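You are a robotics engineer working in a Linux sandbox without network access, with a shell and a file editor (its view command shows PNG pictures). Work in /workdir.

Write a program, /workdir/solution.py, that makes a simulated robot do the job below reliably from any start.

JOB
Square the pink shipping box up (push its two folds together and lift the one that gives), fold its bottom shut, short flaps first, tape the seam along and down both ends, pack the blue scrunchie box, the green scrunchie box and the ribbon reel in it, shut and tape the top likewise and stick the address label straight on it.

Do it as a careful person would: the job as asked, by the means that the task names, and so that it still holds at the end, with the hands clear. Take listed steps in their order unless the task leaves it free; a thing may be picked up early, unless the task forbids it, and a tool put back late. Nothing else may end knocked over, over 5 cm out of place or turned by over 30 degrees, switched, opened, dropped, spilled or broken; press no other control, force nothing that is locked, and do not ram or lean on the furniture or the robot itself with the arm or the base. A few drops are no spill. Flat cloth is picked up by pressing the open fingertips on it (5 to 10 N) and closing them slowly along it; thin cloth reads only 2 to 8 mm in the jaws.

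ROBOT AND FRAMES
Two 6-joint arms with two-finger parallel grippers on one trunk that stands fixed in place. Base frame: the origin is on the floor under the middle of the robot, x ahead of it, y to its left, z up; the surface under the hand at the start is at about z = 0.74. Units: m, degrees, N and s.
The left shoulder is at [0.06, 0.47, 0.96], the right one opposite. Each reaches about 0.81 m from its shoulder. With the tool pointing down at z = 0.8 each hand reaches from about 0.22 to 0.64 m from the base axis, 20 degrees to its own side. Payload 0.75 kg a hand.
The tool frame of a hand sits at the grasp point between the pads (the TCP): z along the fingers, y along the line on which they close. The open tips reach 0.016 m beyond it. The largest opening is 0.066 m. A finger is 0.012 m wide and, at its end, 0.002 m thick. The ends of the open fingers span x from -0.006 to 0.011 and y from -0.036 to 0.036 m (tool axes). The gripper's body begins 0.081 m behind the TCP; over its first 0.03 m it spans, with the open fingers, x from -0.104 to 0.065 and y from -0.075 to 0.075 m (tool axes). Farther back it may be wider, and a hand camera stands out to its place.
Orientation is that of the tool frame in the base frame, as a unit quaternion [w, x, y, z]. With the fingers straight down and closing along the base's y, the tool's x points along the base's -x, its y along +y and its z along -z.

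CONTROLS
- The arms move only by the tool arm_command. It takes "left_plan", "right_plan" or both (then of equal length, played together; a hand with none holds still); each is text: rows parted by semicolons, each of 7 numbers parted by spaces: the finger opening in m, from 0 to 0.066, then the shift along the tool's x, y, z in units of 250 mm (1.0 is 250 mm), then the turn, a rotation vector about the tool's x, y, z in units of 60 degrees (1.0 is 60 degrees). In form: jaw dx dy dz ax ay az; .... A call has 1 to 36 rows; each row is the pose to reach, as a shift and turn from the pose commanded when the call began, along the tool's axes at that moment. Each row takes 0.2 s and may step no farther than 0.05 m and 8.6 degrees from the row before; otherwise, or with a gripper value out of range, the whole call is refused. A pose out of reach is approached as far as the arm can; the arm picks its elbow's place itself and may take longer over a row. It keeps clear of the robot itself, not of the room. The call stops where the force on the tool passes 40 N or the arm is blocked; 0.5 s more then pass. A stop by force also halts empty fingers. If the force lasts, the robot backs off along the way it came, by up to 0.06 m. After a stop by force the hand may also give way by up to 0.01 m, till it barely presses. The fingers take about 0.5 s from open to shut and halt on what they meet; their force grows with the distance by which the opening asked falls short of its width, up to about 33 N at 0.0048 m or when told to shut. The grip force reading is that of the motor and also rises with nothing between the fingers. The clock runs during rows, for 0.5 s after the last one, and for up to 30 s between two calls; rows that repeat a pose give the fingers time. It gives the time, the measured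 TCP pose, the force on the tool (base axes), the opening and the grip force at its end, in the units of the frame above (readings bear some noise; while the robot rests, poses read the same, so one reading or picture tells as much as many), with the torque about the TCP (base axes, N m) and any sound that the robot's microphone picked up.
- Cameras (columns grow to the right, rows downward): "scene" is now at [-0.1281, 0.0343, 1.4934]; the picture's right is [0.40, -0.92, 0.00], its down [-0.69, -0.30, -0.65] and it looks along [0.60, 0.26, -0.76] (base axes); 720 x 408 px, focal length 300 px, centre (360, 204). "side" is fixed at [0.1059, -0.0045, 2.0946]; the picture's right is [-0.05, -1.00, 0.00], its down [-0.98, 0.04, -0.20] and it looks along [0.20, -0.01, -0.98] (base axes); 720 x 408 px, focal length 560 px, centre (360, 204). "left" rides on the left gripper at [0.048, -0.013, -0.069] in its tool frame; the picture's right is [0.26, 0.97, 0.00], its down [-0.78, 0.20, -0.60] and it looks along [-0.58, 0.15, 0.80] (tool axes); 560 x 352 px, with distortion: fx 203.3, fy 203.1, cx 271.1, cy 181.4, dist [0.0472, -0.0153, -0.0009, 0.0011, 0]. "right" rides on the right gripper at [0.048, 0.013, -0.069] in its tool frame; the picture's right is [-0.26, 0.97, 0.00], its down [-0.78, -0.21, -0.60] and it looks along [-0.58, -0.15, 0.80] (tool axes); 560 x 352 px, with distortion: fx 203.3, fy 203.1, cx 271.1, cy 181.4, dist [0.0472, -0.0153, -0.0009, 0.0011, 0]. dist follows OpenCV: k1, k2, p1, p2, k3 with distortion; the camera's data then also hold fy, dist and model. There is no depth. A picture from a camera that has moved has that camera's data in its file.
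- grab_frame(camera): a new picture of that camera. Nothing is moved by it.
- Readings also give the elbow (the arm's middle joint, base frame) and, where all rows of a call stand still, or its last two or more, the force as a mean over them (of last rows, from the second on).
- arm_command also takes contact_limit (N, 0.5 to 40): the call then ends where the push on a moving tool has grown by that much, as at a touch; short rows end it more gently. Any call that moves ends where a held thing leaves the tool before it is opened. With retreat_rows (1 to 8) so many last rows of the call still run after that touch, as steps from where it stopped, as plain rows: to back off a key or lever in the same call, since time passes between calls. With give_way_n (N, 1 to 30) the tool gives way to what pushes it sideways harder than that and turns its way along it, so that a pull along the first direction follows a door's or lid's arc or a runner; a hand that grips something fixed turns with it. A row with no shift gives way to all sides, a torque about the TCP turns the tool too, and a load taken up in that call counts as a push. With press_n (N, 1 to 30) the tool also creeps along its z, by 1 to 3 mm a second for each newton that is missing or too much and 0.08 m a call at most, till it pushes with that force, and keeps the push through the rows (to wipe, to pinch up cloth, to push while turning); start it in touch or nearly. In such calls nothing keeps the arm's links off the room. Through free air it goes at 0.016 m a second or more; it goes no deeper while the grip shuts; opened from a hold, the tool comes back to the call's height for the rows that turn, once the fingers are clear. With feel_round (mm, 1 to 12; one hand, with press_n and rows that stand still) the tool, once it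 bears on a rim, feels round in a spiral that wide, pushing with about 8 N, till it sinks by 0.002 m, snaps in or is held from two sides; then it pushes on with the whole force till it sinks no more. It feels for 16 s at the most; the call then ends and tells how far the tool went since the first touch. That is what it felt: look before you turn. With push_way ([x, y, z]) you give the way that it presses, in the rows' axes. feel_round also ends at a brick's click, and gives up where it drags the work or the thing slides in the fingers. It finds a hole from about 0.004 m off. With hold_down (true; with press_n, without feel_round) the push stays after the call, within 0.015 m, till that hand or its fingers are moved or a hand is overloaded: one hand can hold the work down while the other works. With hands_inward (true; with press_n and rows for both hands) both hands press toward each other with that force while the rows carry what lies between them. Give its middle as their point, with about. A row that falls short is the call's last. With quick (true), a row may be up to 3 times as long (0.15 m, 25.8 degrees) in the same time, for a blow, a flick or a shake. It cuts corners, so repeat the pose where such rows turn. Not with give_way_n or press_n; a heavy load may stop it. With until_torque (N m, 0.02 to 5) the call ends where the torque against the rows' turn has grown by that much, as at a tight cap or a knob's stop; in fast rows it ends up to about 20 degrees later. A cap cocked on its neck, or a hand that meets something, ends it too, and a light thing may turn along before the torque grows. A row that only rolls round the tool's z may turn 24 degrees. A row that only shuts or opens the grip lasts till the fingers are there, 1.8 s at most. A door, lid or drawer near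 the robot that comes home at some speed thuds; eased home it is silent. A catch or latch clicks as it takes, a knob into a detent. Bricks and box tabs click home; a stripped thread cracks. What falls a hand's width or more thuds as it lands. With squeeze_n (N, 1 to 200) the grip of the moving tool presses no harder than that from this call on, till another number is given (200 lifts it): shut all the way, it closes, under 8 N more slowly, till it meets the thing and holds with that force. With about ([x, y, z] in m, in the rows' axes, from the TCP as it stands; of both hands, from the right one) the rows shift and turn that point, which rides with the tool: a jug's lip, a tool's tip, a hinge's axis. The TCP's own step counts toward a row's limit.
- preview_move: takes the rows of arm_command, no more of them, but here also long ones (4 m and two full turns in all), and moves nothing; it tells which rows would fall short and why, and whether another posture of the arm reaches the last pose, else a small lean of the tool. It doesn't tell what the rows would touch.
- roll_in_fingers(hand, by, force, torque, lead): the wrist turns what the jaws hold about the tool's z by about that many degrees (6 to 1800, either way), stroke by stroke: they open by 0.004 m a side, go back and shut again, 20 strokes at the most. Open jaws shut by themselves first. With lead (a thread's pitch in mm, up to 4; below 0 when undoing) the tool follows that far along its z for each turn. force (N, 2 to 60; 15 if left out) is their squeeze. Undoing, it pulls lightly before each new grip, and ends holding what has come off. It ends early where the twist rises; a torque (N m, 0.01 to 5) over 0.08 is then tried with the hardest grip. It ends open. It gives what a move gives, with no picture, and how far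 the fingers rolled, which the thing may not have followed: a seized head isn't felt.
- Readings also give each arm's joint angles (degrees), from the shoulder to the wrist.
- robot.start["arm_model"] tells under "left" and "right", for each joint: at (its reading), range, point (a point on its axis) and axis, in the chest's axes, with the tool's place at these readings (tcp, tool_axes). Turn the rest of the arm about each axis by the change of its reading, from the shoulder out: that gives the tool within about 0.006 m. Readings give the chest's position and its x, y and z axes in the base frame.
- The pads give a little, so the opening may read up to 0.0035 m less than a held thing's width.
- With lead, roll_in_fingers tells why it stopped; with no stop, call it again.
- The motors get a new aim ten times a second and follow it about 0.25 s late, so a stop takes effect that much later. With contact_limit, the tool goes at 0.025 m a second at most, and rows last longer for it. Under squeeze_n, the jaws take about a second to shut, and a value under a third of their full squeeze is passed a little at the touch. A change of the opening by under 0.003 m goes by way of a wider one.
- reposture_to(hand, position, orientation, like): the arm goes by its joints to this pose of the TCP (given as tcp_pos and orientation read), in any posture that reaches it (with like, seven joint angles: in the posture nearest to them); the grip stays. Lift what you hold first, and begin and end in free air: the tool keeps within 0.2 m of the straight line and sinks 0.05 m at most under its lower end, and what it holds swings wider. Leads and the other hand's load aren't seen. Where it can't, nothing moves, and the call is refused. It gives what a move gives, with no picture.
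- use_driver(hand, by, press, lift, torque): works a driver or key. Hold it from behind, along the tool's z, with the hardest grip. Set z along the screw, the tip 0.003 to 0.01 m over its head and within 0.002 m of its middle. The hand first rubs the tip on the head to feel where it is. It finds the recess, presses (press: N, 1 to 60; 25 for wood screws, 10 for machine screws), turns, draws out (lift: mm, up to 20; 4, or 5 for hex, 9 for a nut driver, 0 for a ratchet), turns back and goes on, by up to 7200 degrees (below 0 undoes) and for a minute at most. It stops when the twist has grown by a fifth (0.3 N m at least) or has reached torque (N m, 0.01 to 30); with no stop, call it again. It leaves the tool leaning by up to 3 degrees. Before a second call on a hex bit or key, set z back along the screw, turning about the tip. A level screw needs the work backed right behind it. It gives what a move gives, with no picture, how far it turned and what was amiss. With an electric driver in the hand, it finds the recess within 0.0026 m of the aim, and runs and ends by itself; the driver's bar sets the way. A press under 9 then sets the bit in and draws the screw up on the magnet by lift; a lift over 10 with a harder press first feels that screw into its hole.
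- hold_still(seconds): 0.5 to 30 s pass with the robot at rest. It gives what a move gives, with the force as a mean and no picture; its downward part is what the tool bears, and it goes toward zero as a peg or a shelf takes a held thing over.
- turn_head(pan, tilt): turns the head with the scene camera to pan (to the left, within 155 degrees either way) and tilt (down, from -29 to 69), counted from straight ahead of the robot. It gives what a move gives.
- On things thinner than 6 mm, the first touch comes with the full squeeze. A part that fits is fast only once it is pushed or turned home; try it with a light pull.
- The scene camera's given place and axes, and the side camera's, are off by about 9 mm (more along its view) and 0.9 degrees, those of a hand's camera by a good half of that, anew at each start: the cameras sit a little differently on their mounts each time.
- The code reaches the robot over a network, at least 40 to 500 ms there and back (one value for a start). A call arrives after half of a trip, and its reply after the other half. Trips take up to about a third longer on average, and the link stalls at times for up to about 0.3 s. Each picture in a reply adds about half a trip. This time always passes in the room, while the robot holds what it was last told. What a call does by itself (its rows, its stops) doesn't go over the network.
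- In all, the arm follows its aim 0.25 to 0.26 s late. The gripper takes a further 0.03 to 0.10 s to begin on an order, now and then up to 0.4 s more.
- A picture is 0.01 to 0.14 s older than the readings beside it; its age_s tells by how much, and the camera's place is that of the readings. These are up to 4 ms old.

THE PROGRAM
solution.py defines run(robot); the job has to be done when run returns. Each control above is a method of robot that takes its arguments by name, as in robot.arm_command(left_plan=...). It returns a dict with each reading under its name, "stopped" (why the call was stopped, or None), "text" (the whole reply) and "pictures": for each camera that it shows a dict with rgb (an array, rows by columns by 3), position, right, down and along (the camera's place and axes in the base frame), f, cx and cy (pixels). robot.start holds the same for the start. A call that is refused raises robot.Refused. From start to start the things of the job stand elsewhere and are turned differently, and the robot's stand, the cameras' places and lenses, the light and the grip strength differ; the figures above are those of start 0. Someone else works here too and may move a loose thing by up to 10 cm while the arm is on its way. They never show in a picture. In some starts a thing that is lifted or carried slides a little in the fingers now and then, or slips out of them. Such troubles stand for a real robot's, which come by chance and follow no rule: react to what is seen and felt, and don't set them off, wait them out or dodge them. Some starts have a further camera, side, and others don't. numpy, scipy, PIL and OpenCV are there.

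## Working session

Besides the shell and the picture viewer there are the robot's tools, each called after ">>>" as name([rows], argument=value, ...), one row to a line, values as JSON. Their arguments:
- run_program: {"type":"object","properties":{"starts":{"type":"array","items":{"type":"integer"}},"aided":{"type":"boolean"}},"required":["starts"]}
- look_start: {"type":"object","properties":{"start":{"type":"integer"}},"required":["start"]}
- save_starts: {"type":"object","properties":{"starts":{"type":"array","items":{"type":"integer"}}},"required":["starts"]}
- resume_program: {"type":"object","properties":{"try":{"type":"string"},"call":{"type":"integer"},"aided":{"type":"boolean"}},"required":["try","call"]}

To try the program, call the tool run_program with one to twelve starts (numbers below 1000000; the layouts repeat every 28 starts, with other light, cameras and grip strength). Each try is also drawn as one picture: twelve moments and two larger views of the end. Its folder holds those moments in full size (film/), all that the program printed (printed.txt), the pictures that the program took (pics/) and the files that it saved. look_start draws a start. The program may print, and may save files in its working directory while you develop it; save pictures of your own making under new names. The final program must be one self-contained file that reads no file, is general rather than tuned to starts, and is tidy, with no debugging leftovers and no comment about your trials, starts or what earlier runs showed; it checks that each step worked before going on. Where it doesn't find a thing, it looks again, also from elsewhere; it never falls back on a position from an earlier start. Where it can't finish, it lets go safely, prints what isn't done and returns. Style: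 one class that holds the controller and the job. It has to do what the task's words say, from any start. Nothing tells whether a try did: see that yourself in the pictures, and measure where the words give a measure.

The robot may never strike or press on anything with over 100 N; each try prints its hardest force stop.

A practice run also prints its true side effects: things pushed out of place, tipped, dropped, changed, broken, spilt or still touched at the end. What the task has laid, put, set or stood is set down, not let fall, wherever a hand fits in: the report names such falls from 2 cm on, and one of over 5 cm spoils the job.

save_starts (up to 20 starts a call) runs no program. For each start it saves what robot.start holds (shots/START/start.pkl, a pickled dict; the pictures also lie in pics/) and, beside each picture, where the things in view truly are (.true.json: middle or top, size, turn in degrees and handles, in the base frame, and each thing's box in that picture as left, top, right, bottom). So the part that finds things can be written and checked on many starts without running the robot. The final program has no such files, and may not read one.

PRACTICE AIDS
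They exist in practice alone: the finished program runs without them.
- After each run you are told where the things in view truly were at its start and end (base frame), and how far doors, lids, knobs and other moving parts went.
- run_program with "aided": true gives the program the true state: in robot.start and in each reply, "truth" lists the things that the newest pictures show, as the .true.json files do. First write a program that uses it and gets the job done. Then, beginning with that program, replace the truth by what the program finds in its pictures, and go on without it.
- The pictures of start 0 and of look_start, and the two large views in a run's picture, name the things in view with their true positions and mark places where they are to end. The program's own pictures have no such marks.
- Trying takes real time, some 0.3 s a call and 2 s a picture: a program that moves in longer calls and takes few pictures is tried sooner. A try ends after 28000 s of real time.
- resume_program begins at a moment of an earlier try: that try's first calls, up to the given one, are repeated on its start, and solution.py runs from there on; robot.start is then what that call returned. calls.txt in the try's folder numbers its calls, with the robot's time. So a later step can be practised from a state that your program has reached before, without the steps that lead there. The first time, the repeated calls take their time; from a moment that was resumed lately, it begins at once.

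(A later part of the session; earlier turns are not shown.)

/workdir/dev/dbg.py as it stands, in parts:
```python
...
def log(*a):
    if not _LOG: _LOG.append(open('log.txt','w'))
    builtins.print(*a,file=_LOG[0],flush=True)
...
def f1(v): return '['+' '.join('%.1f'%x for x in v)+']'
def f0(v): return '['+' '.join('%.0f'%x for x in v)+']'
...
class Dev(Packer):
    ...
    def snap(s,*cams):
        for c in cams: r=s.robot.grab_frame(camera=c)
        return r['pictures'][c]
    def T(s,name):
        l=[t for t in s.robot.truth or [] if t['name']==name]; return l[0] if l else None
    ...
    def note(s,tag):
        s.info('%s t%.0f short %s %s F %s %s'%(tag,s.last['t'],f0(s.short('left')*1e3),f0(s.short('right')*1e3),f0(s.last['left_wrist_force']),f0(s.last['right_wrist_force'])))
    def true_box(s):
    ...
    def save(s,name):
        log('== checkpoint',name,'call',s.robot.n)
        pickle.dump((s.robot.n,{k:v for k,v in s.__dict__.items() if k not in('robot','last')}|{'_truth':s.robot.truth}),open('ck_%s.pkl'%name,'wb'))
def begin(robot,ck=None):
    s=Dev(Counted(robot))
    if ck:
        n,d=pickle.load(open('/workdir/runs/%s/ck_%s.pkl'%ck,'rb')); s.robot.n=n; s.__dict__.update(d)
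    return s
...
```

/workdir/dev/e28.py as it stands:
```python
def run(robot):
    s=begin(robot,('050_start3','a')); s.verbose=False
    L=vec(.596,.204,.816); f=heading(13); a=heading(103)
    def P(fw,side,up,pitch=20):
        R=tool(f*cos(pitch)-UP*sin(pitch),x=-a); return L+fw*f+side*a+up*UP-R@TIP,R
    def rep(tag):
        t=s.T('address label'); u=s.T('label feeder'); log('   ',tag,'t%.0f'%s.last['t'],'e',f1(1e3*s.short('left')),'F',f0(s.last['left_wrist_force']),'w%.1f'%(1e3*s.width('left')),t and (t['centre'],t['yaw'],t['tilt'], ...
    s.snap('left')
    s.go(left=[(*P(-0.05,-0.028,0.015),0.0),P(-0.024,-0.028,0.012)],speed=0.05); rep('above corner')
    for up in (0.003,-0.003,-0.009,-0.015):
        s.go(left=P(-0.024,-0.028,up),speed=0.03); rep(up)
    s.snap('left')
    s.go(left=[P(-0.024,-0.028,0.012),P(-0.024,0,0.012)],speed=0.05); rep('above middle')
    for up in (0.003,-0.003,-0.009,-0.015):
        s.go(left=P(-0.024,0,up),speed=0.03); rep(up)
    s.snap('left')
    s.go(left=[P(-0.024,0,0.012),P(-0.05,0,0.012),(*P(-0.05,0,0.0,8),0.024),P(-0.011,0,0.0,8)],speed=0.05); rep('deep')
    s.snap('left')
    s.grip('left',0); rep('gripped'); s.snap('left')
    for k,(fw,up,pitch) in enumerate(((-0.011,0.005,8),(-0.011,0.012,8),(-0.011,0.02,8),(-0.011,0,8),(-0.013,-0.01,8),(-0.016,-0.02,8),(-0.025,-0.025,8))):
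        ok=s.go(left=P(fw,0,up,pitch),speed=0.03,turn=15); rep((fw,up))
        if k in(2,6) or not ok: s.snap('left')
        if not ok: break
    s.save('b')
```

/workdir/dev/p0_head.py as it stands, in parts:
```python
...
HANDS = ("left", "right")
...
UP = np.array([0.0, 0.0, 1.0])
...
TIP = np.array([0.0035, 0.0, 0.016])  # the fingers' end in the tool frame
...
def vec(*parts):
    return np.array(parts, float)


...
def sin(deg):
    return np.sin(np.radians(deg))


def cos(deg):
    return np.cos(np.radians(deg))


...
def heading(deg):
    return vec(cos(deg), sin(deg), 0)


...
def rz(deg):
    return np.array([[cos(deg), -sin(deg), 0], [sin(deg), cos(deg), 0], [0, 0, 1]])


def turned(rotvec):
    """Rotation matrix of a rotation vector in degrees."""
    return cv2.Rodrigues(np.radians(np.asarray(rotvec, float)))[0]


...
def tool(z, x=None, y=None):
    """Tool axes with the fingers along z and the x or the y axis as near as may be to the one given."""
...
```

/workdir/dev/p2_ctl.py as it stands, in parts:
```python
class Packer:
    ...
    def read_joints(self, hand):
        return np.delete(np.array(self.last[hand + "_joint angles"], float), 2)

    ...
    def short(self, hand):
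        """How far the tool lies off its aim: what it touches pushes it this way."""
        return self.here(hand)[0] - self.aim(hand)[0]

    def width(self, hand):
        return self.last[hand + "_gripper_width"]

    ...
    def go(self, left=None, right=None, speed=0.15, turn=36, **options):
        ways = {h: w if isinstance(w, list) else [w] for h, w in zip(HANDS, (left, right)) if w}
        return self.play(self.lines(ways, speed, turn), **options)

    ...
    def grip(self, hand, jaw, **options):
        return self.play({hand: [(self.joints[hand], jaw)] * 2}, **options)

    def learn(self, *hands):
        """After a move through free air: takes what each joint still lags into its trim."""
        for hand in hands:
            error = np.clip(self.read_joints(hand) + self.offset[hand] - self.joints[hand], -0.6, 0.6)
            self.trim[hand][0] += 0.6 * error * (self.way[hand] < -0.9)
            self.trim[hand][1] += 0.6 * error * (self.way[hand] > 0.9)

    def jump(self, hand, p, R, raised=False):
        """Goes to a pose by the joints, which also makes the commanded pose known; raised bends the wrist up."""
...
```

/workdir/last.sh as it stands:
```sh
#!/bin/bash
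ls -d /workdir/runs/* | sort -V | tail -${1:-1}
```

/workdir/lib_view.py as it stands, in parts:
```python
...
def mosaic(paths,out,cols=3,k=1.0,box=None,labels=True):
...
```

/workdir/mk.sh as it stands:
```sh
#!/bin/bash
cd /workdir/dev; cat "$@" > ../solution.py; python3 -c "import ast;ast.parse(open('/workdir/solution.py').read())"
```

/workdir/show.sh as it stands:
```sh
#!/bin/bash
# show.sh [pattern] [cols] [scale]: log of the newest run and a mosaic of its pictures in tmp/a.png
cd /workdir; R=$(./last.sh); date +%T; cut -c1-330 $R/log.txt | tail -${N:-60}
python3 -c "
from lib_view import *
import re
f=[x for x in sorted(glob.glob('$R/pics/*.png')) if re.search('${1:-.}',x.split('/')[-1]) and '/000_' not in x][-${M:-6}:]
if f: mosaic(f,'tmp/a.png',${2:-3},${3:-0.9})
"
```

View /workdir/tmp/a.png

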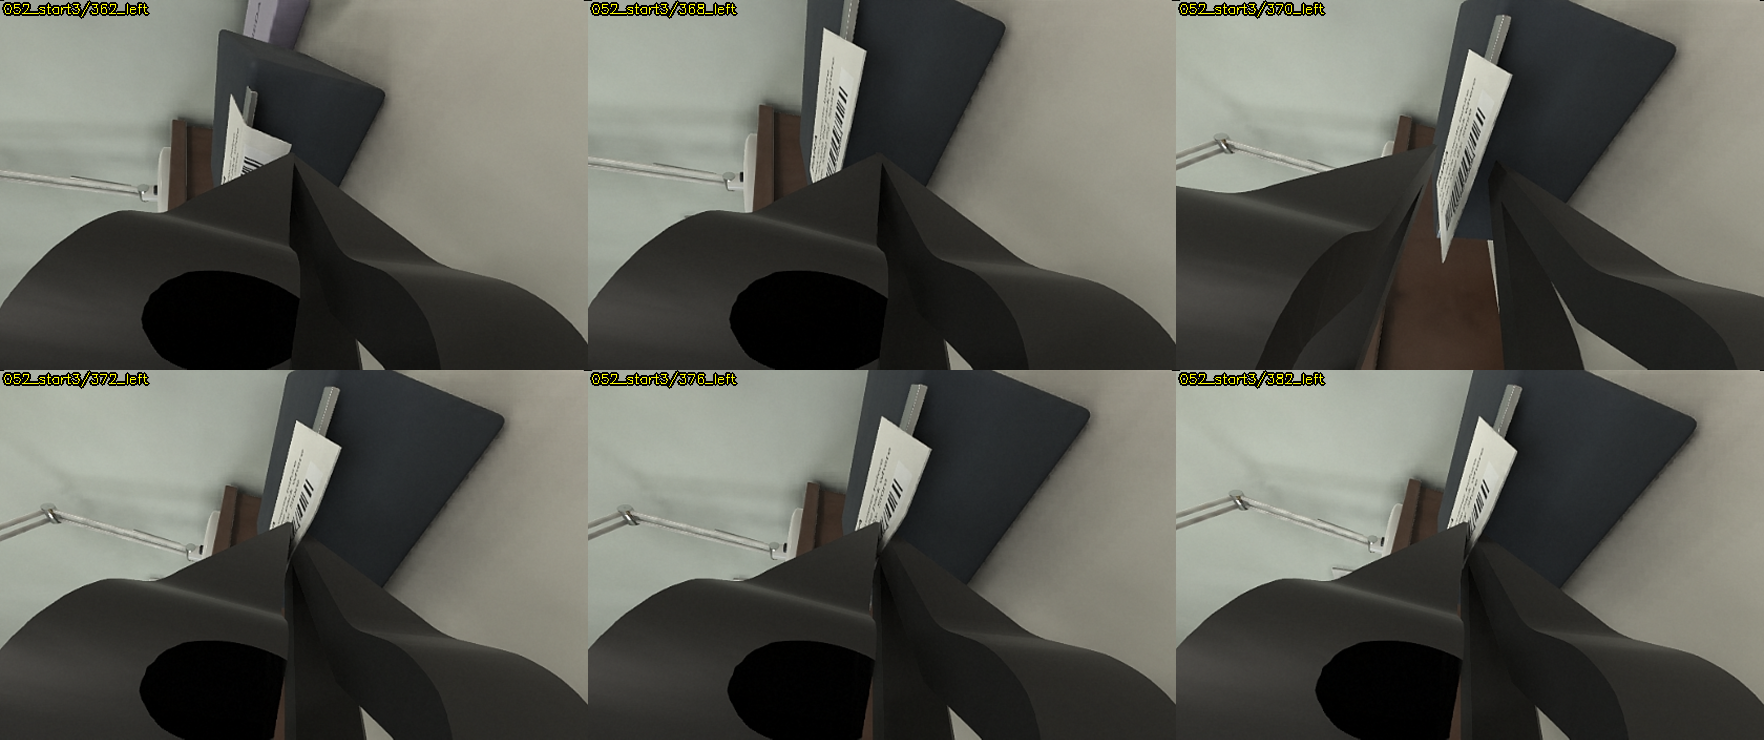

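```bash
cd /workdir/dev; cat > e29.py <<'E'
def run(robot):
    s=begin(robot,('050_start3','a')); s.verbose=False
    L=vec(.596,.204,.816); f=heading(13); a=heading(103)
    def P(fw,side,up,pitch=20):
        R=tool(f*cos(pitch)-UP*sin(pitch),x=-a); return L+fw*f+side*a+up*UP-R@TIP,R
    def rep(tag):
        t=s.T('address label'); u=s.T('label feeder'); log('   ',tag,'t%.0f'%s.last['t'],'e',f1(1e3*s.short('left')),'F',f0(s.last['left_wrist_force']),'w%.1f'%(1e3*s.width('left')),t and (t['centre'],t['yaw'],t['tilt'],t['foot_top_z']),u and (u['centre'],u['tilt']),[l for l in s.last['text'].split('\n') if 'heard' in l])
    s.snap('left')
    s.go(left=[(*P(-0.05,0,0.012,8),0.04),P(-0.016,0,0.012,8)],speed=0.05); rep('under')
    for up in (0.018,0.022,0.026,0.03,0.035,0.04,0.05):
        s.go(left=P(-0.016,0,up,8),speed=0.03); rep(up)
        if up in(0.026,0.035,0.05): s.snap('left')
        if s.short('left')[2]<-0.012: break
    s.go(left=[P(-0.04,0,up,8)],speed=0.03); rep('back'); s.snap('left')
    s.go(left=[P(-0.07,0,up,8)],speed=0.03); rep('back'); s.snap('left')
    s.save('b')
E
../mk.sh p0_head.py p2_ctl.py p4_job.py dbg.py e29.py; python3 dry.py 050_start3 a | tail -3
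```

```text
dry ok, t 10
```

>>> resume_program(try="050_start3", call=287, aided=true)

```text
start 3: the program ran to its end; ended at 586 s after 16 calls; force stops 0; side effects: none; picture: runs/053_start3/film.png
truly, at the start (base frame, m): pink shipping box middle [0.402, 0.024, 0.742], turned -85.0 degrees; scrunchie box middle [0.341, 0.204, 0.757], turned -80.0 degrees; pink shipping box inside top [0.36, 0.02, 0.818], turned -85.0 degrees; scrunchie box middle [0.426, 0.267, 0.757], turned -85.0 degrees; ribbon reel middle [0.524, 0.184, 0.753], turned -153.0 degrees; address label middle [0.596, 0.204, 0.816], turned -77.0 degrees; pink shipping box left bottom flap middle [0.317, 0.047, 0.748], turned to 0.0 degrees (shut 90.0, open 0.0); pink shipping box front bottom flap middle [0.316, 0.017, 0.742], turned to 0.0 degrees (shut 90.0, open 0.0); pink shipping box back bottom flap middle [0.328, -0.133, 0.751], turned to 0.0 degrees (shut 90.0, open 0.0); pink shipping box left wall middle [0.399, 0.054, 0.748], turned to 2.0 degrees (shut 90.0, open 0.0); pink shipping box back wall middle [0.414, -0.126, 0.751], turned to 178.0 degrees (shut 90.0, open 0.0); pink shipping box left top flap middle [0.481, 0.06, 0.748], turned to 0.0 degrees (shut 90.0, open 0.0); pink shipping box front top flap middle [0.488, 0.031, 0.742], turned to 0.0 degrees (shut 90.0, open 0.0); pink shipping box back top flap middle [0.5, -0.119, 0.751], turned to 0.0 degrees (shut 90.0, open 0.0); label feeder middle [0.647, 0.216, 0.777], turned -77.0 degrees; yellow rag middle [0.543, 0.608, 0.863], its own corners [[0.454, 0.68, 0.863], [0.472, 0.523, 0.863], [0.628, 0.538, 0.866], [0.611, 0.694, 0.863]], 100% lying open
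truly, at the end (base frame, m): pink shipping box middle [0.42, -0.114, 0.79], turned -64.0 degrees; address label middle [0.596, 0.204, 0.815], turned -77.0 degrees; label feeder middle [0.647, 0.216, 0.777], turned -77.0 degrees; red tape gun middle [0.459, -0.41, 0.769], turned 10.0 degrees; tissue paper pack middle [0.807, 0.217, 0.754], turned -94.0 degrees; pink shipping box right top flap middle [0.382, -0.213, 0.834], turned to 90.0 degrees (shut 90.0, open 0.0); pink shipping box left wall middle [0.305, -0.055, 0.79], turned to 87.4 degrees (shut 90.0, open 0.0); pink shipping box right wall middle [0.4, -0.247, 0.79], turned to 87.4 degrees (shut 90.0, open 0.0); pink shipping box left top flap middle [0.324, -0.088, 0.834], turned to 90.0 degrees (shut 90.0, open 0.0); pink shipping box front top flap middle [0.386, -0.131, 0.838], turned to 90.3 degrees (shut 90.0, open 0.0); desk lamp switch middle [0.773, 0.433, 0.882], slid to -0.0 (shut 0.0, open 0.002); pink shipping box back top flap middle [0.319, -0.171, 0.838], turned to 89.9 degrees (shut 90.0, open 0.0); bridge pillar middle [0.442, -0.672, 0.756], turned -90.0 degrees; small gear middle [0.367, -0.672, 0.762], turned -90.0 degrees; shipping box leaflet middle [0.759, -0.101, 0.873], turned -95.0 degrees; bridge pillar middle [0.502, -0.672, 0.756], turned -90.0 degrees
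truly, parts that move: pink shipping box left bottom flap turns from 90 (shut) to 0 (open) degrees: 0 at the start, 0 to 0 on the way, 0 at the end; pink shipping box front bottom flap turns from 90 (shut) to 0 (open) degrees: 0 at the start, 0 to 0 on the way, 0 at the end; pink shipping box back bottom flap turns from 90 (shut) to 0 (open) degrees: 0 at the start, 0 to 0 on the way, 0 at the end; pink shipping box left wall turns from 90 (shut) to 0 (open) degrees: 2 at the start, 2 to 87.4 on the way, 87.4 at the end; pink shipping box back wall turns from 90 (shut) to 0 (open) degrees: 178 at the start, 178 to 178 on the way, 178 at the end; pink shipping box left top flap turns from 90 (shut) to 0 (open) degrees: 0 at the start, 0 to 90 on the way, 90 at the end; pink shipping box front top flap turns from 90 (shut) to 0 (open) degrees: 0 at the start, 0 to 90.3 on the way, 90.3 at the end; pink shipping box back top flap turns from 90 (shut) to 0 (open) degrees: 0 at the start, 0 to 89.9 on the way, 89.9 at the end
```

```bash
cd /workdir; ./show.sh left 3 1.05
```

```text
16:02:51
    under t573 e [-0.2 -0.9 0.8] F [-8 7 4] w40.0 ([0.596, 0.204, 0.816], -77.0, 0, [0.815, 0.816]) ([0.647, 0.216, 0.777], 0) []
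    0.018 t574 e [-0.1 -0.0 1.8] F [7 -7 -7] w40.0 ([0.596, 0.204, 0.816], -77.0, 0, [0.815, 0.816]) ([0.647, 0.216, 0.777], 0) []
    0.022 t575 e [-0.8 0.9 2.3] F [6 -7 -8] w40.0 ([0.596, 0.204, 0.818], -77.0, 0, [0.815, 0.821]) ([0.647, 0.216, 0.777], 0) []
    0.026 t576 e [-0.4 0.4 1.0] F [4 -6 -8] w40.0 ([0.596, 0.204, 0.82], -77.0, 0, [0.815, 0.825]) ([0.647, 0.216, 0.777], 0) []
    0.03 t578 e [0.1 0.6 1.1] F [6 -7 -8] w40.0 ([0.596, 0.204, 0.823], -77.0, 0, [0.815, 0.831]) ([0.647, 0.216, 0.777], 0) []
    0.035 t579 e [-0.3 1.0 1.2] F [6 -7 -8] w40.0 ([0.596, 0.204, 0.824], -77.0, 0, [0.815, 0.833]) ([0.647, 0.216, 0.777], 0) []
    0.04 t580 e [0.2 0.3 0.1] F [5 -7 -8] w40.0 ([0.596, 0.204, 0.825], -77.0, 0, [0.815, 0.834]) ([0.647, 0.216, 0.777], 0) []
    0.05 t582 e [0.1 0.4 -0.1] F [7 -7 -9] w40.0 ([0.596, 0.204, 0.815], -77.0, 0, [0.815, 0.816]) ([0.647, 0.216, 0.777], 0) []
    back t584 e [0.7 0.3 1.9] F [8 -7 -8] w40.0 ([0.596, 0.204, 0.815], -77.0, 0, [0.815, 0.816]) ([0.647, 0.216, 0.777], 0) []
    back t586 e [0.3 0.9 1.7] F [7 -8 -6] w40.0 ([0.596, 0.204, 0.815], -77.0, 0, [0.815, 0.816]) ([0.647, 0.216, 0.777], 0) []
== checkpoint b call 303
```

View /workdir/tmp/a.png

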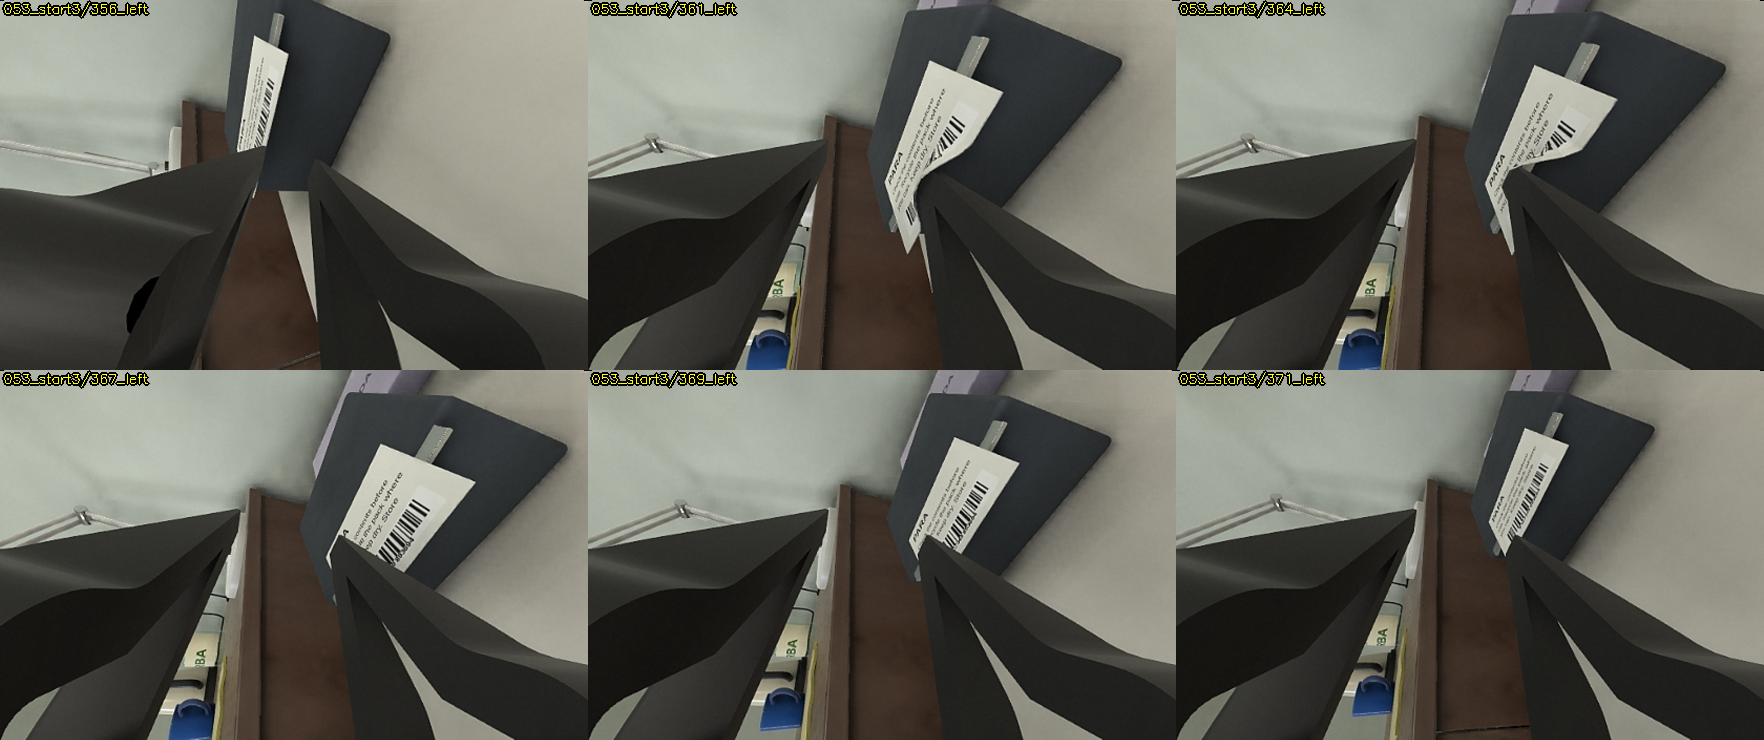

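```bash
cd /workdir/dev; cat e5.py
```

```text
def run(robot):
    s=begin(robot,('008_start3','a')); s.verbose=False
    e=heading(-85); n=np.cross(UP,e)
    lean=lambda d,a: tool(d*sin(a)-UP*cos(a),x=-d)
    tip=vec(-0.002,0,0.016)
    L=s.aim('left')[0]+s.aim('left')[1]@tip+0.002*e; R=s.aim('right')[0]+s.aim('right')[1]@tip-0.002*e
    L[2]=TABLE+0.002; R[2]=TABLE+0.002   # touch level, as read
    def P(th,push,zl=0.002,dz=0.0,al=28,ar=0,lift=0):
        RL,RR=lean(e,al),lean(-e,ar)
        back=-0.3*max(push,0)*n
        C=R+0.15*(cos(th)-1)*e+(0.15*(sin(th)-sin(2))+0.002+dz+lift)*UP-lift**2/0.72*e
        return (L+zl*UP+push*e+back-RL@tip,RL,0),(C-push*e+back-RR@tip,RR,0)
    def seq(ps,speed=0.05):
        return s.go(left=[p[0] for p in ps],right=[p[1] for p in ps],speed=speed)
    T=lambda h:s.here(h)[0]+s.here(h)[1]@tip
    def rep(tag):
        s.info('%s d=%.1f F %s %s short %s %s'%(tag,np.linalg.norm(T('left')-T('right'))*1e3,f0(s.last['left_wrist_force']),f0(s.last['right_wrist_force']),f0(s.short('left')*1e3),f0(s.short('right')*1e3)))
    def wall():
        w=s.T('pink shipping box left wall') or s.T('pink shipping box right wall'); return w['now']
    s.snap('side')
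    seq([P(2,-0.007,0.009,0.004),P(2,-0.004,0.002),P(2,0.003,0.002),P(2,0.019,0.007,0.005)]); rep('push')
    for lift in(0.01,0.02,0.03,0.04,0.05,0.06):
        seq([P(2,0.019,0.007,0.005,lift=lift)]); rep('lift %.2f'%lift)
    if wall()<15: return
    s.save('a')
    for t in(35,50,65,70):
        seq([P(t,0.005,0.005,0.0)],0.1); rep('arc %d'%t)
    s.save('b')
    s.robot.hold_still(seconds=5); rep('held')
    for k in range(4):
        s.shift('right',0.006*(e*cos(10*k)+UP*sin(10*k)),speed=0.03); rep('out')
    s.shift('right',0.03*UP+0.02*e); rep('up')
    s.shift('right',0.03*UP+0.02*e); rep('up')
    s.robot.hold_still(seconds=5); rep('later')
    s.snap('scene','side')
```

```bash
cd /workdir/dev; cat >> dbg.py <<'E'
CAL3={'left':vec(-0.96,-0.69,0.72,1.71,-0.2,0.3),'right':vec(-1.51,-0.27,-0.1,2.56,1.24,-1.05)}
def calibrated(robot):
    s=begin(robot)
    for h in HANDS: s.offset[h]=CAL3[h].copy(); s.joints[h]=s.read_joints(h)+s.offset[h]
    return s
E
cat > e30.py <<'E'
def run(robot):
    s=calibrated(robot); s.verbose=False
    L=vec(.596,.204,.816); f=heading(13); a=heading(103)
    def P(fw,side,up,pitch=20):
        R=tool(f*cos(pitch)-UP*sin(pitch),x=-a); return L+fw*f+side*a+up*UP-R@TIP,R
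    def rep(tag):
        t=s.T('address label'); u=s.T('label feeder'); log('   ',tag,'t%.0f'%s.last['t'],'e',f1(1e3*s.short('left')),'F',f0(s.last['left_wrist_force']),'w%.1f'%(1e3*s.width('left')),t and (t['centre'],t['yaw'],t['tilt'],t['foot_top_z']),u and (u['centre'],u['tilt']),[l for l in s.last['text'].split('\n') if 'heard' in l])
    s.jump('left',*P(-0.09,0,0.1),raised=True)
    s.go(left=[(*P(-0.06,0,0.003),0.02)],speed=0.08); s.learn('left'); s.save('a')
    s.snap('left')
    s.go(left=[P(-0.018,0,0.003)],speed=0.05); rep('in')
    s.grip('left',0,squeeze_n=5); s.grip('left',0); rep('gripped'); s.snap('left')
    for fw,up in ((-0.023,0.003),(-0.028,0.003),(-0.034,0.003),(-0.034,0.01),(-0.034,0.018),(-0.045,0.018)):
        s.go(left=P(fw,0,up),speed=0.03); rep((fw,up))
    s.snap('left')
    s.save('b')
E
../mk.sh p0_head.py p2_ctl.py p4_job.py dbg.py e30.py; python3 dry.py 050_start3 a | tail -3
```

```text
dry ok, t 12
```

>>> run_program(starts=[3], aided=true)

```text
start 3: the program ran to its end; ended at 19 s after 14 calls; force stops 0; side effects: order label is still touched; picture: runs/054_start3/film.png
truly, at the start (base frame, m): pink shipping box middle [0.402, 0.024, 0.742], turned -85.0 degrees; scrunchie box middle [0.341, 0.204, 0.757], turned -80.0 degrees; pink shipping box inside top [0.36, 0.02, 0.818], turned -85.0 degrees; scrunchie box middle [0.426, 0.267, 0.757], turned -85.0 degrees; ribbon reel middle [0.524, 0.184, 0.753], turned -153.0 degrees; address label middle [0.596, 0.204, 0.816], turned -77.0 degrees; pink shipping box left bottom flap middle [0.317, 0.047, 0.748], turned to 0.0 degrees (shut 90.0, open 0.0); pink shipping box front bottom flap middle [0.316, 0.017, 0.742], turned to 0.0 degrees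 (shut 90.0, open 0.0); pink shipping box back bottom flap middle [0.328, -0.133, 0.751], turned to 0.0 degrees (shut 90.0, open 0.0); pink shipping box left wall middle [0.399, 0.054, 0.748], turned to 2.0 degrees (shut 90.0, open 0.0); pink shipping box back wall middle [0.414, -0.126, 0.751], turned to 178.0 degrees (shut 90.0, open 0.0); pink shipping box left top flap middle [0.481, 0.06, 0.748], turned to 0.0 degrees (shut 90.0, open 0.0); pink shipping box front top flap middle [0.488, 0.031, 0.742], turned to 0.0 degrees (shut 90.0, open 0.0); pink shipping box back top flap middle [0.5, -0.119, 0.751], turned to 0.0 degrees (shut 90.0, open 0.0); label feeder middle [0.647, 0.216, 0.777], turned -77.0 degrees; yellow rag middle [0.543, 0.608, 0.863], its own corners [[0.454, 0.68, 0.863], [0.472, 0.523, 0.863], [0.628, 0.538, 0.866], [0.611, 0.694, 0.863]], 100% lying open
truly, at the end (base frame, m): scrunchie box middle [0.341, 0.204, 0.757], turned -80.0 degrees; pink shipping box inside top [0.36, 0.02, 0.818], turned -85.0 degrees; scrunchie box middle [0.426, 0.267, 0.757], turned -85.0 degrees; ribbon reel middle [0.524, 0.184, 0.753], turned -153.0 degrees; address label middle [0.57, 0.206, 0.819], turned -80.0 degrees; label feeder middle [0.623, 0.215, 0.777], turned -80.0 degrees; pink shipping box left top flap middle [0.481, 0.06, 0.748], turned to 0.0 degrees (shut 90.0, open 0.0); pink shipping box front top flap middle [0.488, 0.031, 0.742], turned to 0.0 degrees (shut 90.0, open 0.0); pink shipping box left wall middle [0.399, 0.054, 0.748], turned to 2.0 degrees (shut 90.0, open 0.0); tissue paper pack middle [0.807, 0.217, 0.754], turned -94.0 degrees; pink shipping box left bottom flap middle [0.317, 0.047, 0.748], turned to 0.0 degrees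 (shut 90.0, open 0.0); pink shipping box front bottom flap middle [0.316, 0.017, 0.742], turned to 0.0 degrees (shut 90.0, open 0.0); pink shipping box back top flap middle [0.5, -0.119, 0.751], turned to 0.0 degrees (shut 90.0, open 0.0); pink shipping box back bottom flap middle [0.328, -0.133, 0.751], turned to 0.0 degrees (shut 90.0, open 0.0); desk lamp switch middle [0.773, 0.433, 0.882], slid to -0.0 (shut 0.0, open 0.002); pink shipping box back wall middle [0.414, -0.126, 0.751], turned to 178.0 degrees (shut 90.0, open 0.0)
truly, parts that move: pink shipping box left bottom flap turns from 90 (shut) to 0 (open) degrees: 0 at the start, 0 to 0 on the way, 0 at the end; pink shipping box front bottom flap turns from 90 (shut) to 0 (open) degrees: 0 at the start, 0 to 0 on the way, 0 at the end; pink shipping box back bottom flap turns from 90 (shut) to 0 (open) degrees: 0 at the start, 0 to 0 on the way, 0 at the end; pink shipping box left wall turns from 90 (shut) to 0 (open) degrees: 2 at the start, 2 to 2 on the way, 2 at the end; pink shipping box back wall turns from 90 (shut) to 0 (open) degrees: 178 at the start, 178 to 178 on the way, 178 at the end; pink shipping box left top flap turns from 90 (shut) to 0 (open) degrees: 0 at the start, 0 to 0 on the way, 0 at the end; pink shipping box front top flap turns from 90 (shut) to 0 (open) degrees: 0 at the start, 0 to 0 on the way, 0 at the end; pink shipping box back top flap turns from 90 (shut) to 0 (open) degrees: 0 at the start, 0 to 0 on the way, 0 at the end
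```

```bash
cd /workdir; ./show.sh left 3 1.05
```

```text
16:25:26
== checkpoint a call 2
    in t8 e [-0.2 1.0 -0.2] F [-7 7 5] w19.8 ([0.596, 0.204, 0.816], -77.0, 0, [0.815, 0.816]) ([0.647, 0.216, 0.777], 0) []
    gripped t12 e [0.6 0.5 1.4] F [-10 7 8] w0.1 ([0.596, 0.204, 0.819], -77.0, 0, [0.815, 0.822]) ([0.647, 0.216, 0.777], 0) []
    (-0.023, 0.003) t13 e [3.7 2.4 1.8] F [20 -10 -12] w0.1 ([0.594, 0.204, 0.819], -77.0, 0, [0.815, 0.822]) ([0.646, 0.216, 0.777], 0) []
    (-0.028, 0.003) t14 e [4.7 4.5 1.9] F [22 -8 -11] w0.1 ([0.591, 0.205, 0.819], -79.0, 0, [0.815, 0.822]) ([0.643, 0.215, 0.777], 0) []
    (-0.034, 0.003) t15 e [5.5 6.4 1.7] F [21 -7 -9] w0.1 ([0.586, 0.205, 0.819], -79.0, 0, [0.815, 0.822]) ([0.638, 0.215, 0.777], 0) []
    (-0.034, 0.01) t16 e [2.2 6.7 -4.8] F [16 -7 -13] w0.1 ([0.582, 0.205, 0.819], -80.0, 0, [0.815, 0.823]) ([0.635, 0.215, 0.777], 0) []
    (-0.034, 0.018) t17 e [0.8 6.8 -12.3] F [17 -8 -16] w0.1 ([0.581, 0.205, 0.819], -80.0, 0, [0.815, 0.823]) ([0.633, 0.215, 0.777], 0) []
    (-0.045, 0.018) t19 e [1.0 9.8 -12.5] F [17 -8 -16] w0.1 ([0.571, 0.206, 0.819], -80.0, 0, [0.815, 0.823]) ([0.623, 0.215, 0.777], 0) []
== checkpoint b call 14
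```

```bash
cd /workdir; ls runs/054_start3/pics/*left.png; python3 -c "
from lib_view import *
import glob
f=['runs/053_start3/pics/361_left.png','runs/053_start3/pics/364_left.png','runs/052_start3/pics/362_left.png',sorted(glob.glob('runs/054_start3/pics/*left.png'))[-1]]
ims=[]
for p,b in zip(f,((270,40,430,260),(270,40,430,260),(190,40,350,260),(200,10,360,230))):
    im=cv2.imread(p)[b[1]:b[3],b[0]:b[2]]; im=cv2.resize(im,None,fx=3.0,fy=3.0,interpolation=cv2.INTER_CUBIC); ims.append(im)
cv2.imwrite('tmp/a.png',np.hstack(ims))
"
```

```text
runs/054_start3/pics/000_left.png
runs/054_start3/pics/004_left.png
runs/054_start3/pics/009_left.png
runs/054_start3/pics/017_left.png
```

View /workdir/tmp/a.png

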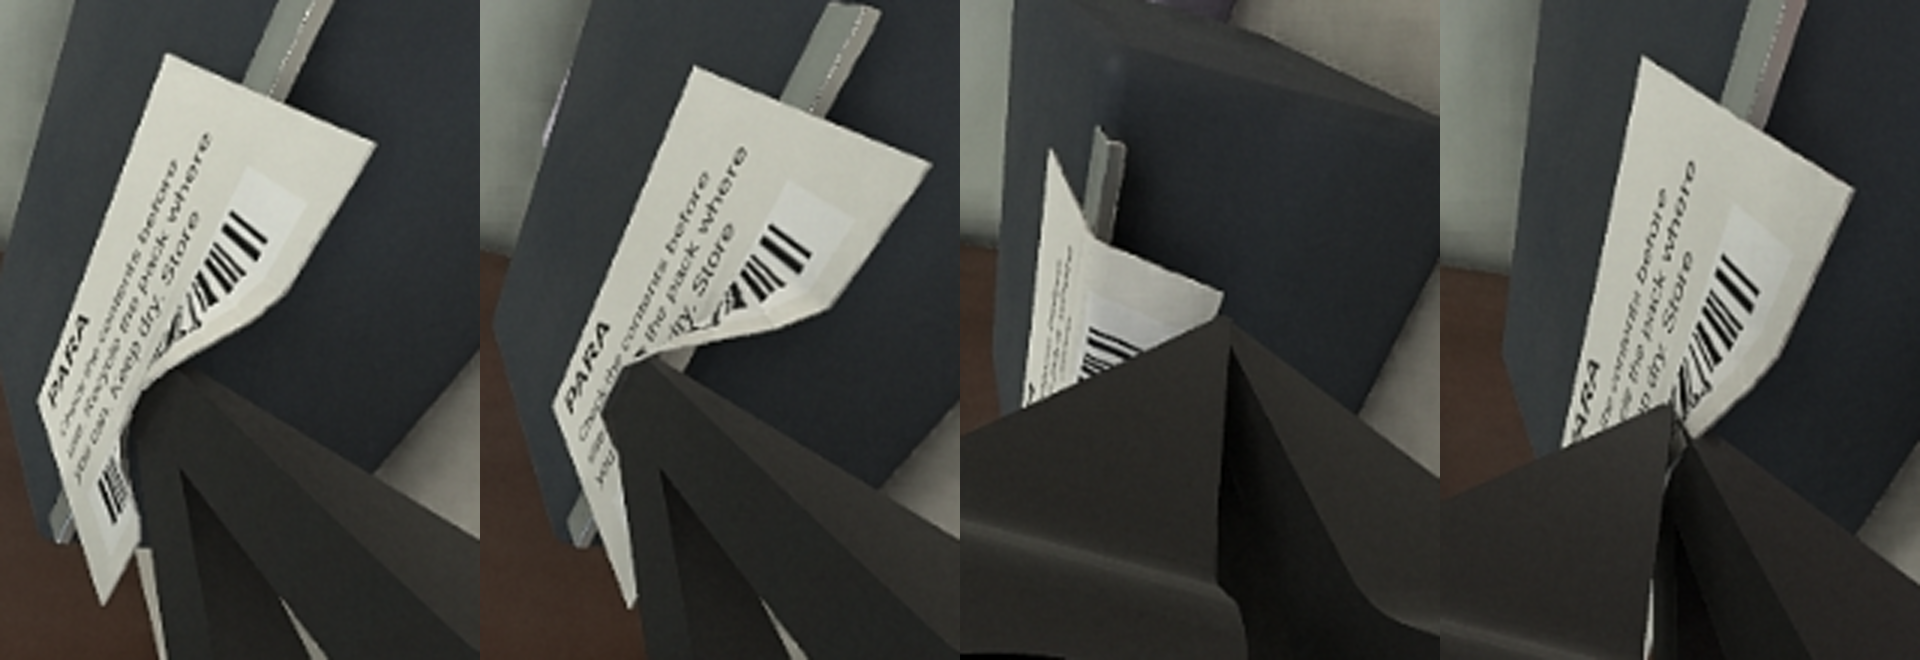

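```bash
cd /workdir/dev; cat > e31.py <<'E'
def run(robot):
    s=begin(robot,('050_start3','a')); s.verbose=False
    L=vec(.596,.204,.816); f=heading(13); a=heading(103)
    def P(fw,side,up,pitch=20,roll=0,yaw=0):
        R=rz(yaw)@turned(roll*f)@tool(f*cos(pitch)-UP*sin(pitch),x=-a); return L+fw*f+side*a+up*UP-R@TIP,R
    def rep(tag):
        t=s.T('address label'); u=s.T('label feeder'); d=np.linalg.norm(vec(*t['centre'])-u['centre']) if t and u else 1
        log('   ',tag,'t%.0f'%s.last['t'],'e',f1(1e3*s.short('left')),'F',f0(s.last['left_wrist_force']),'w%.1f'%(1e3*s.width('left')),t and (t['centre'],t['yaw'],t['tilt'],t['foot_top_z']),u and (u['centre'],u['yaw'],u['tilt']),'%.3f'%d,[l for l in s.last['text'].split('\n') if 'heard' in l or 'stopped' in l])
        return d>0.078
    s.snap('left')
    s.go(left=[(*P(-0.05,0,0.0,5),0.02),P(-0.012,0,0.0,5)],speed=0.05); rep('in')
    s.go(left=P(0.002,0,0.0,5),speed=0.02); rep('touch'); s.snap('left')
    d=0.002+s.short('left')@f-0.001; s.go(left=P(d,0,0.001,5),speed=0.02); rep('back %.4f'%d)
    s.grip('left',0); rep('gripped'); s.snap('left')
    for v in ((d-0.008,0,0.001,5),(d,0,0.001,5),(d,0,0.012,5),(d,0,0.001,5),(d,0,0.002,5,12),(d,0,0.002,5,-12),(d,0,0.001,5),(d,0,0.001,5,0,8),(d,0,0.001,5),(d,0,0.003,-8),(d,0,0.012,-8)):
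        ok=s.go(left=P(*v),speed=0.03,turn=15)
        if rep(np.round(v,3)) or not ok: break
    s.snap('left')
    s.save('b')
E
../mk.sh p0_head.py p2_ctl.py p4_job.py dbg.py e31.py; python3 dry.py 050_start3 a | tail -3
```

```text
dry ok, t 18
```

>>> resume_program(try="050_start3", call=287, aided=true)

```text
start 3: the program ran to its end; ended at 595 s after 18 calls; force stops 1, the hardest at 40 N; side effects: order label feed is still touched; order label is still touched; picture: runs/055_start3/film.png
truly, at the start (base frame, m): pink shipping box middle [0.402, 0.024, 0.742], turned -85.0 degrees; scrunchie box middle [0.341, 0.204, 0.757], turned -80.0 degrees; pink shipping box inside top [0.36, 0.02, 0.818], turned -85.0 degrees; scrunchie box middle [0.426, 0.267, 0.757], turned -85.0 degrees; ribbon reel middle [0.524, 0.184, 0.753], turned -153.0 degrees; address label middle [0.596, 0.204, 0.816], turned -77.0 degrees; pink shipping box left bottom flap middle [0.317, 0.047, 0.748], turned to 0.0 degrees (shut 90.0, open 0.0); pink shipping box front bottom flap middle [0.316, 0.017, 0.742], turned to 0.0 degrees (shut 90.0, open 0.0); pink shipping box back bottom flap middle [0.328, -0.133, 0.751], turned to 0.0 degrees (shut 90.0, open 0.0); pink shipping box left wall middle [0.399, 0.054, 0.748], turned to 2.0 degrees (shut 90.0, open 0.0); pink shipping box back wall middle [0.414, -0.126, 0.751], turned to 178.0 degrees (shut 90.0, open 0.0); pink shipping box left top flap middle [0.481, 0.06, 0.748], turned to 0.0 degrees (shut 90.0, open 0.0); pink shipping box front top flap middle [0.488, 0.031, 0.742], turned to 0.0 degrees (shut 90.0, open 0.0); pink shipping box back top flap middle [0.5, -0.119, 0.751], turned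 to 0.0 degrees (shut 90.0, open 0.0); label feeder middle [0.647, 0.216, 0.777], turned -77.0 degrees; yellow rag middle [0.543, 0.608, 0.863], its own corners [[0.454, 0.68, 0.863], [0.472, 0.523, 0.863], [0.628, 0.538, 0.866], [0.611, 0.694, 0.863]], 100% lying open
truly, at the end (base frame, m): pink shipping box middle [0.42, -0.114, 0.79], turned -64.0 degrees; address label middle [0.593, 0.195, 0.826], turned -72.0 degrees; label feeder middle [0.64, 0.21, 0.783], turned -72.0 degrees; tissue paper pack middle [0.807, 0.217, 0.754], turned -94.0 degrees; red tape gun middle [0.459, -0.41, 0.769], turned 10.0 degrees; desk lamp switch middle [0.773, 0.433, 0.882], slid to -0.0 (shut 0.0, open 0.002); pink shipping box right top flap middle [0.382, -0.213, 0.834], turned to 90.0 degrees (shut 90.0, open 0.0); pink shipping box right wall middle [0.4, -0.247, 0.79], turned to 87.4 degrees (shut 90.0, open 0.0); shipping box leaflet middle [0.759, -0.101, 0.873], turned -95.0 degrees; pink shipping box back top flap middle [0.319, -0.171, 0.838], turned to 89.9 degrees (shut 90.0, open 0.0); desk lamp middle [0.701, 0.48, 1.088], turned -90.0 degrees; pink shipping box left wall middle [0.305, -0.055, 0.79], turned to 87.4 degrees (shut 90.0, open 0.0); bridge pillar middle [0.442, -0.672, 0.756], turned -90.0 degrees; small gear middle [0.367, -0.672, 0.762], turned -90.0 degrees; pink shipping box front top flap middle [0.386, -0.131, 0.838], turned to 90.3 degrees (shut 90.0, open 0.0); bridge pillar middle [0.502, -0.672, 0.756], turned -90.0 degrees
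truly, parts that move: pink shipping box left bottom flap turns from 90 (shut) to 0 (open) degrees: 0 at the start, 0 to 0 on the way, 0 at the end; pink shipping box front bottom flap turns from 90 (shut) to 0 (open) degrees: 0 at the start, 0 to 0 on the way, 0 at the end; pink shipping box back bottom flap turns from 90 (shut) to 0 (open) degrees: 0 at the start, 0 to 0 on the way, 0 at the end; pink shipping box left wall turns from 90 (shut) to 0 (open) degrees: 2 at the start, 2 to 87.4 on the way, 87.4 at the end; pink shipping box back wall turns from 90 (shut) to 0 (open) degrees: 178 at the start, 178 to 178 on the way, 178 at the end; pink shipping box left top flap turns from 90 (shut) to 0 (open) degrees: 0 at the start, 0 to 90 on the way, 90 at the end; pink shipping box front top flap turns from 90 (shut) to 0 (open) degrees: 0 at the start, 0 to 90.3 on the way, 90.3 at the end; pink shipping box back top flap turns from 90 (shut) to 0 (open) degrees: 0 at the start, 0 to 89.9 on the way, 89.9 at the end
```

```bash
cd /workdir; ./show.sh left 4 0.85
```

```text
16:30:22
    in t573 e [-0.3 -0.6 1.0] F [-8 6 5] w20.0 ([0.596, 0.204, 0.816], -77.0, 0, [0.815, 0.816]) ([0.647, 0.216, 0.777], -77.0, 0) 0.065 []
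    touch t575 e [-1.1 -0.8 1.1] F [-7 6 6] w20.0 ([0.596, 0.204, 0.816], -77.0, 0, [0.815, 0.816]) ([0.647, 0.216, 0.777], -77.0, 0) 0.065 []
    back -0.0002 t576 e [-0.4 1.5 1.8] F [7 -6 -8] w20.0 ([0.596, 0.204, 0.816], -77.0, 0, [0.815, 0.816]) ([0.647, 0.216, 0.777], -77.0, 0) 0.065 []
    gripped t578 e [-2.6 2.3 -0.4] F [8 -7 -12] w3.8 ([0.595, 0.205, 0.816], -77.0, 0, [0.815, 0.816]) ([0.647, 0.216, 0.777], -77.0, 0) 0.066 []
    [-8.e-03  0.e+00  1.e-03  5.e+00] t580 e [2.9 5.3 -0.6] F [19 -8 -12] w3.8 ([0.593, 0.205, 0.815], -78.0, 0, [0.815, 0.816]) ([0.645, 0.216, 0.777], -78.0, 0) 0.065 []
    [-0.e+00  0.e+00  1.e-03  5.e+00] t581 e [-3.1 1.4 -1.0] F [-20 12 9] w3.8 ([0.594, 0.204, 0.815], -77.0, 0, [0.815, 0.816]) ([0.645, 0.215, 0.777], -77.0, 0) 0.065 []
    [-0.     0.     0.012  5.   ] t582 e [-3.5 1.6 -11.4] F [8 -10 -17] w3.8 ([0.594, 0.204, 0.815], -77.0, 0, [0.815, 0.816]) ([0.646, 0.215, 0.777], -77.0, 0) 0.065 []
    [-0.e+00  0.e+00  1.e-03  5.e+00] t583 e [-3.3 1.6 -1.0] F [-17 11 9] w3.6 ([0.594, 0.204, 0.815], -77.0, 0, [0.815, 0.816]) ([0.646, 0.215, 0.777], -77.0, 0) 0.065 []
    [-0.0e+00  0.0e+00  2.0e-03  5.0e+00  1.2e+01] t585 e [-3.0 1.0 -2.3] F [-14 10 6] w5.7 ([0.594, 0.204, 0.815], -77.0, 0, [0.815, 0.816]) ([0.646, 0.215, 0.777], -77.0, 0) 0.065 []
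    [-0.0e+00  0.0e+00  2.0e-03  5.0e+00 -1.2e+01] t587 e [-2.7 0.7 -1.8] F [-2 -4 -7] w5.6 ([0.594, 0.204, 0.815], -77.0, 0, [0.815, 0.816]) ([0.646, 0.215, 0.777], -77.0, 0) 0.065 []
    [-0.e+00  0.e+00  1.e-03  5.e+00] t589 e [-2.8 0.5 -1.0] F [-10 9 7] w3.8 ([0.594, 0.204, 0.815], -77.0, 0, [0.815, 0.816]) ([0.646, 0.215, 0.777], -77.0, 0) 0.065 []
    [-0.e+00  0.e+00  1.e-03  5.e+00  0.e+00  8.e+00] t591 e [-2.7 0.4 -0.7] F [-12 10 7] w3.8 ([0.594, 0.204, 0.815], -77.0, 0, [0.815, 0.816]) ([0.646, 0.215, 0.777], -77.0, 0) 0.065 []
    [-0.e+00  0.e+00  1.e-03  5.e+00] t592 e [-2.3 0.3 -0.9] F [1 -5 -7] w3.8 ([0.594, 0.204, 0.815], -77.0, 0, [0.815, 0.816]) ([0.646, 0.215, 0.777], -77.0, 0) 0.065 []
#304 t594 l [0.580 0.204 0.817] e [-3.5 -8.8 10.0] [1.1 2.6 0.1] F [7 -6 2] w6.2 q [46 61 86 58 -78 60]
   >> stopped in row 5 (left hand): the force on the tool passed its limit at 40 N (the readings are from after the stop); the commanded pose is now the measured one
    [-0.e+00  0.e+00  3.e-03 -8.e+00] t594 e [-0.5 0.3 0.4] F [7 -6 2] w6.2 ([0.593, 0.195, 0.826], -72.0, 6, [0.823, 0.829]) ([0.64, 0.21, 0.783], -72.0, 6) 0.065 ['stopped in row 5 (left hand): the force on the tool passed its limit at 40 N (the readings are from after the stop); the commanded pose is now the measured one']
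== checkpoint b call 305
```

```bash
cd /workdir; for r in runs/00[1-6]*; do echo $r $(ls $r/pics | grep png | tr '\n' ' '); done; grep -l -i leaflet dev/*.py
```

```text
runs/003_start0 000_left.png 000_right.png 000_scene.png 000_side.png 002_right.png 006_right.png 008_right.png 011_right.png 013_right.png 016_left.png 018_left.png 020_scene.png
runs/004_start0 000_left.png 000_right.png 000_scene.png 000_side.png 003_scene.png 004_left.png 005_right.png 010_left.png 011_right.png 012_side.png 014_side.png 016_side.png 019_side.png 020_scene.png 022_side.png 024_side.png 025_scene.png 027_side.png 029_side.png 030_scene.png 032_side.png 033_scene.png 035_side.png
runs/004_start9 000_left.png 000_right.png 000_scene.png 000_side.png 002_right.png 004_right.png 007_right.png 009_right.png 010_scene.png 011_side.png 015_scene.png 016_left.png 017_side.png 020_left.png
runs/005_start0 000_left.png 000_right.png 000_scene.png 000_side.png 002_right.png 005_right.png 008_right.png 013_right.png 018_right.png 030_scene.png 031_left.png 032_right.png 035_left.png 036_right.png 037_side.png 040_side.png 042_side.png 044_side.png 046_side.png 047_scene.png 049_side.png 051_side.png 052_scene.png 054_side.png 056_side.png 057_scene.png 059_side.png 060_scene.png 062_side.png
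runs/006_start0 000_left.png 000_right.png 000_scene.png 000_side.png 008_left.png 010_right.png 012_left.png 013_right.png 014_side.png 016_side.png 018_side.png 021_side.png 022_left.png 023_right.png
```

```bash
cd /workdir; python3 -c "
from lib_view import *
mosaic(['runs/003_start0/pics/%s_right.png'%n for n in ('002','006','008','011','013')]+['runs/004_start9/pics/%s_right.png'%n for n in ('002','004','007','009')],'tmp/a.png',3,0.7)
"
```

```text
(no output)
```

View /workdir/tmp/a.png

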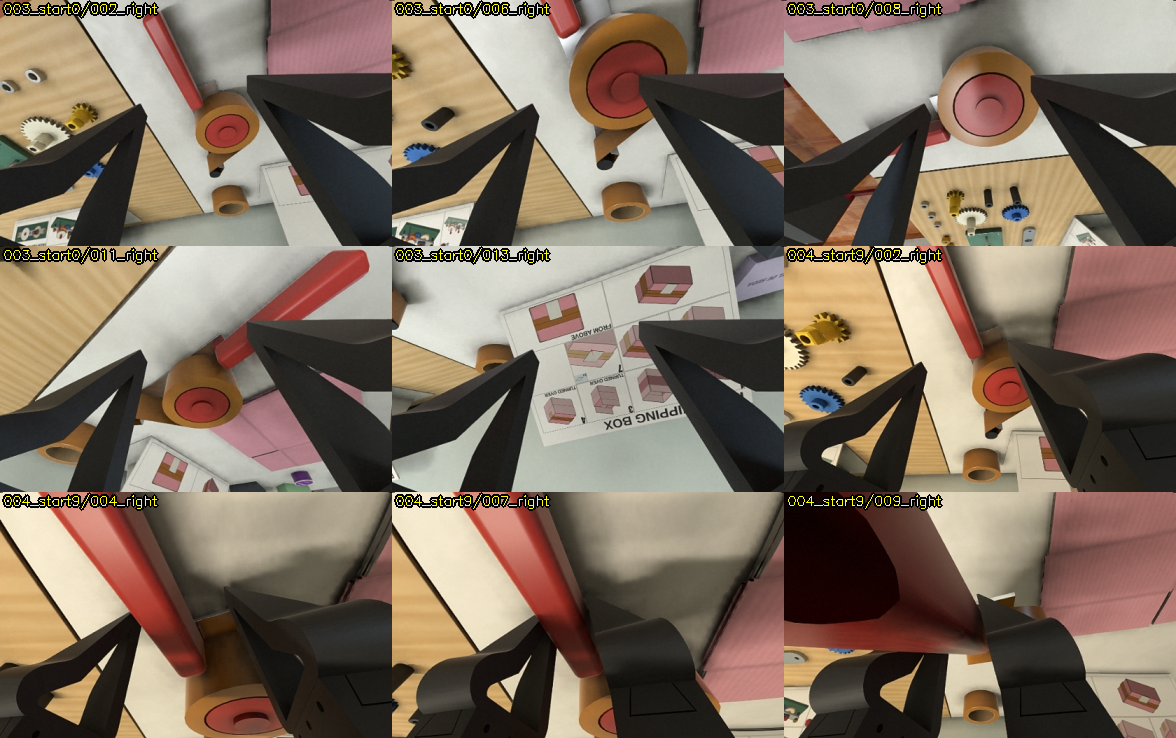

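```bash
cd /workdir; python3 -c "
from lib_view import *
im=cv2.imread('runs/003_start0/pics/013_right.png')[20:290,150:500]
im=cv2.resize(im,None,fx=4,fy=4,interpolation=cv2.INTER_CUBIC)[::-1,::-1]
cv2.imwrite('tmp/a.png',im)
"
```

```text
(no output)
```

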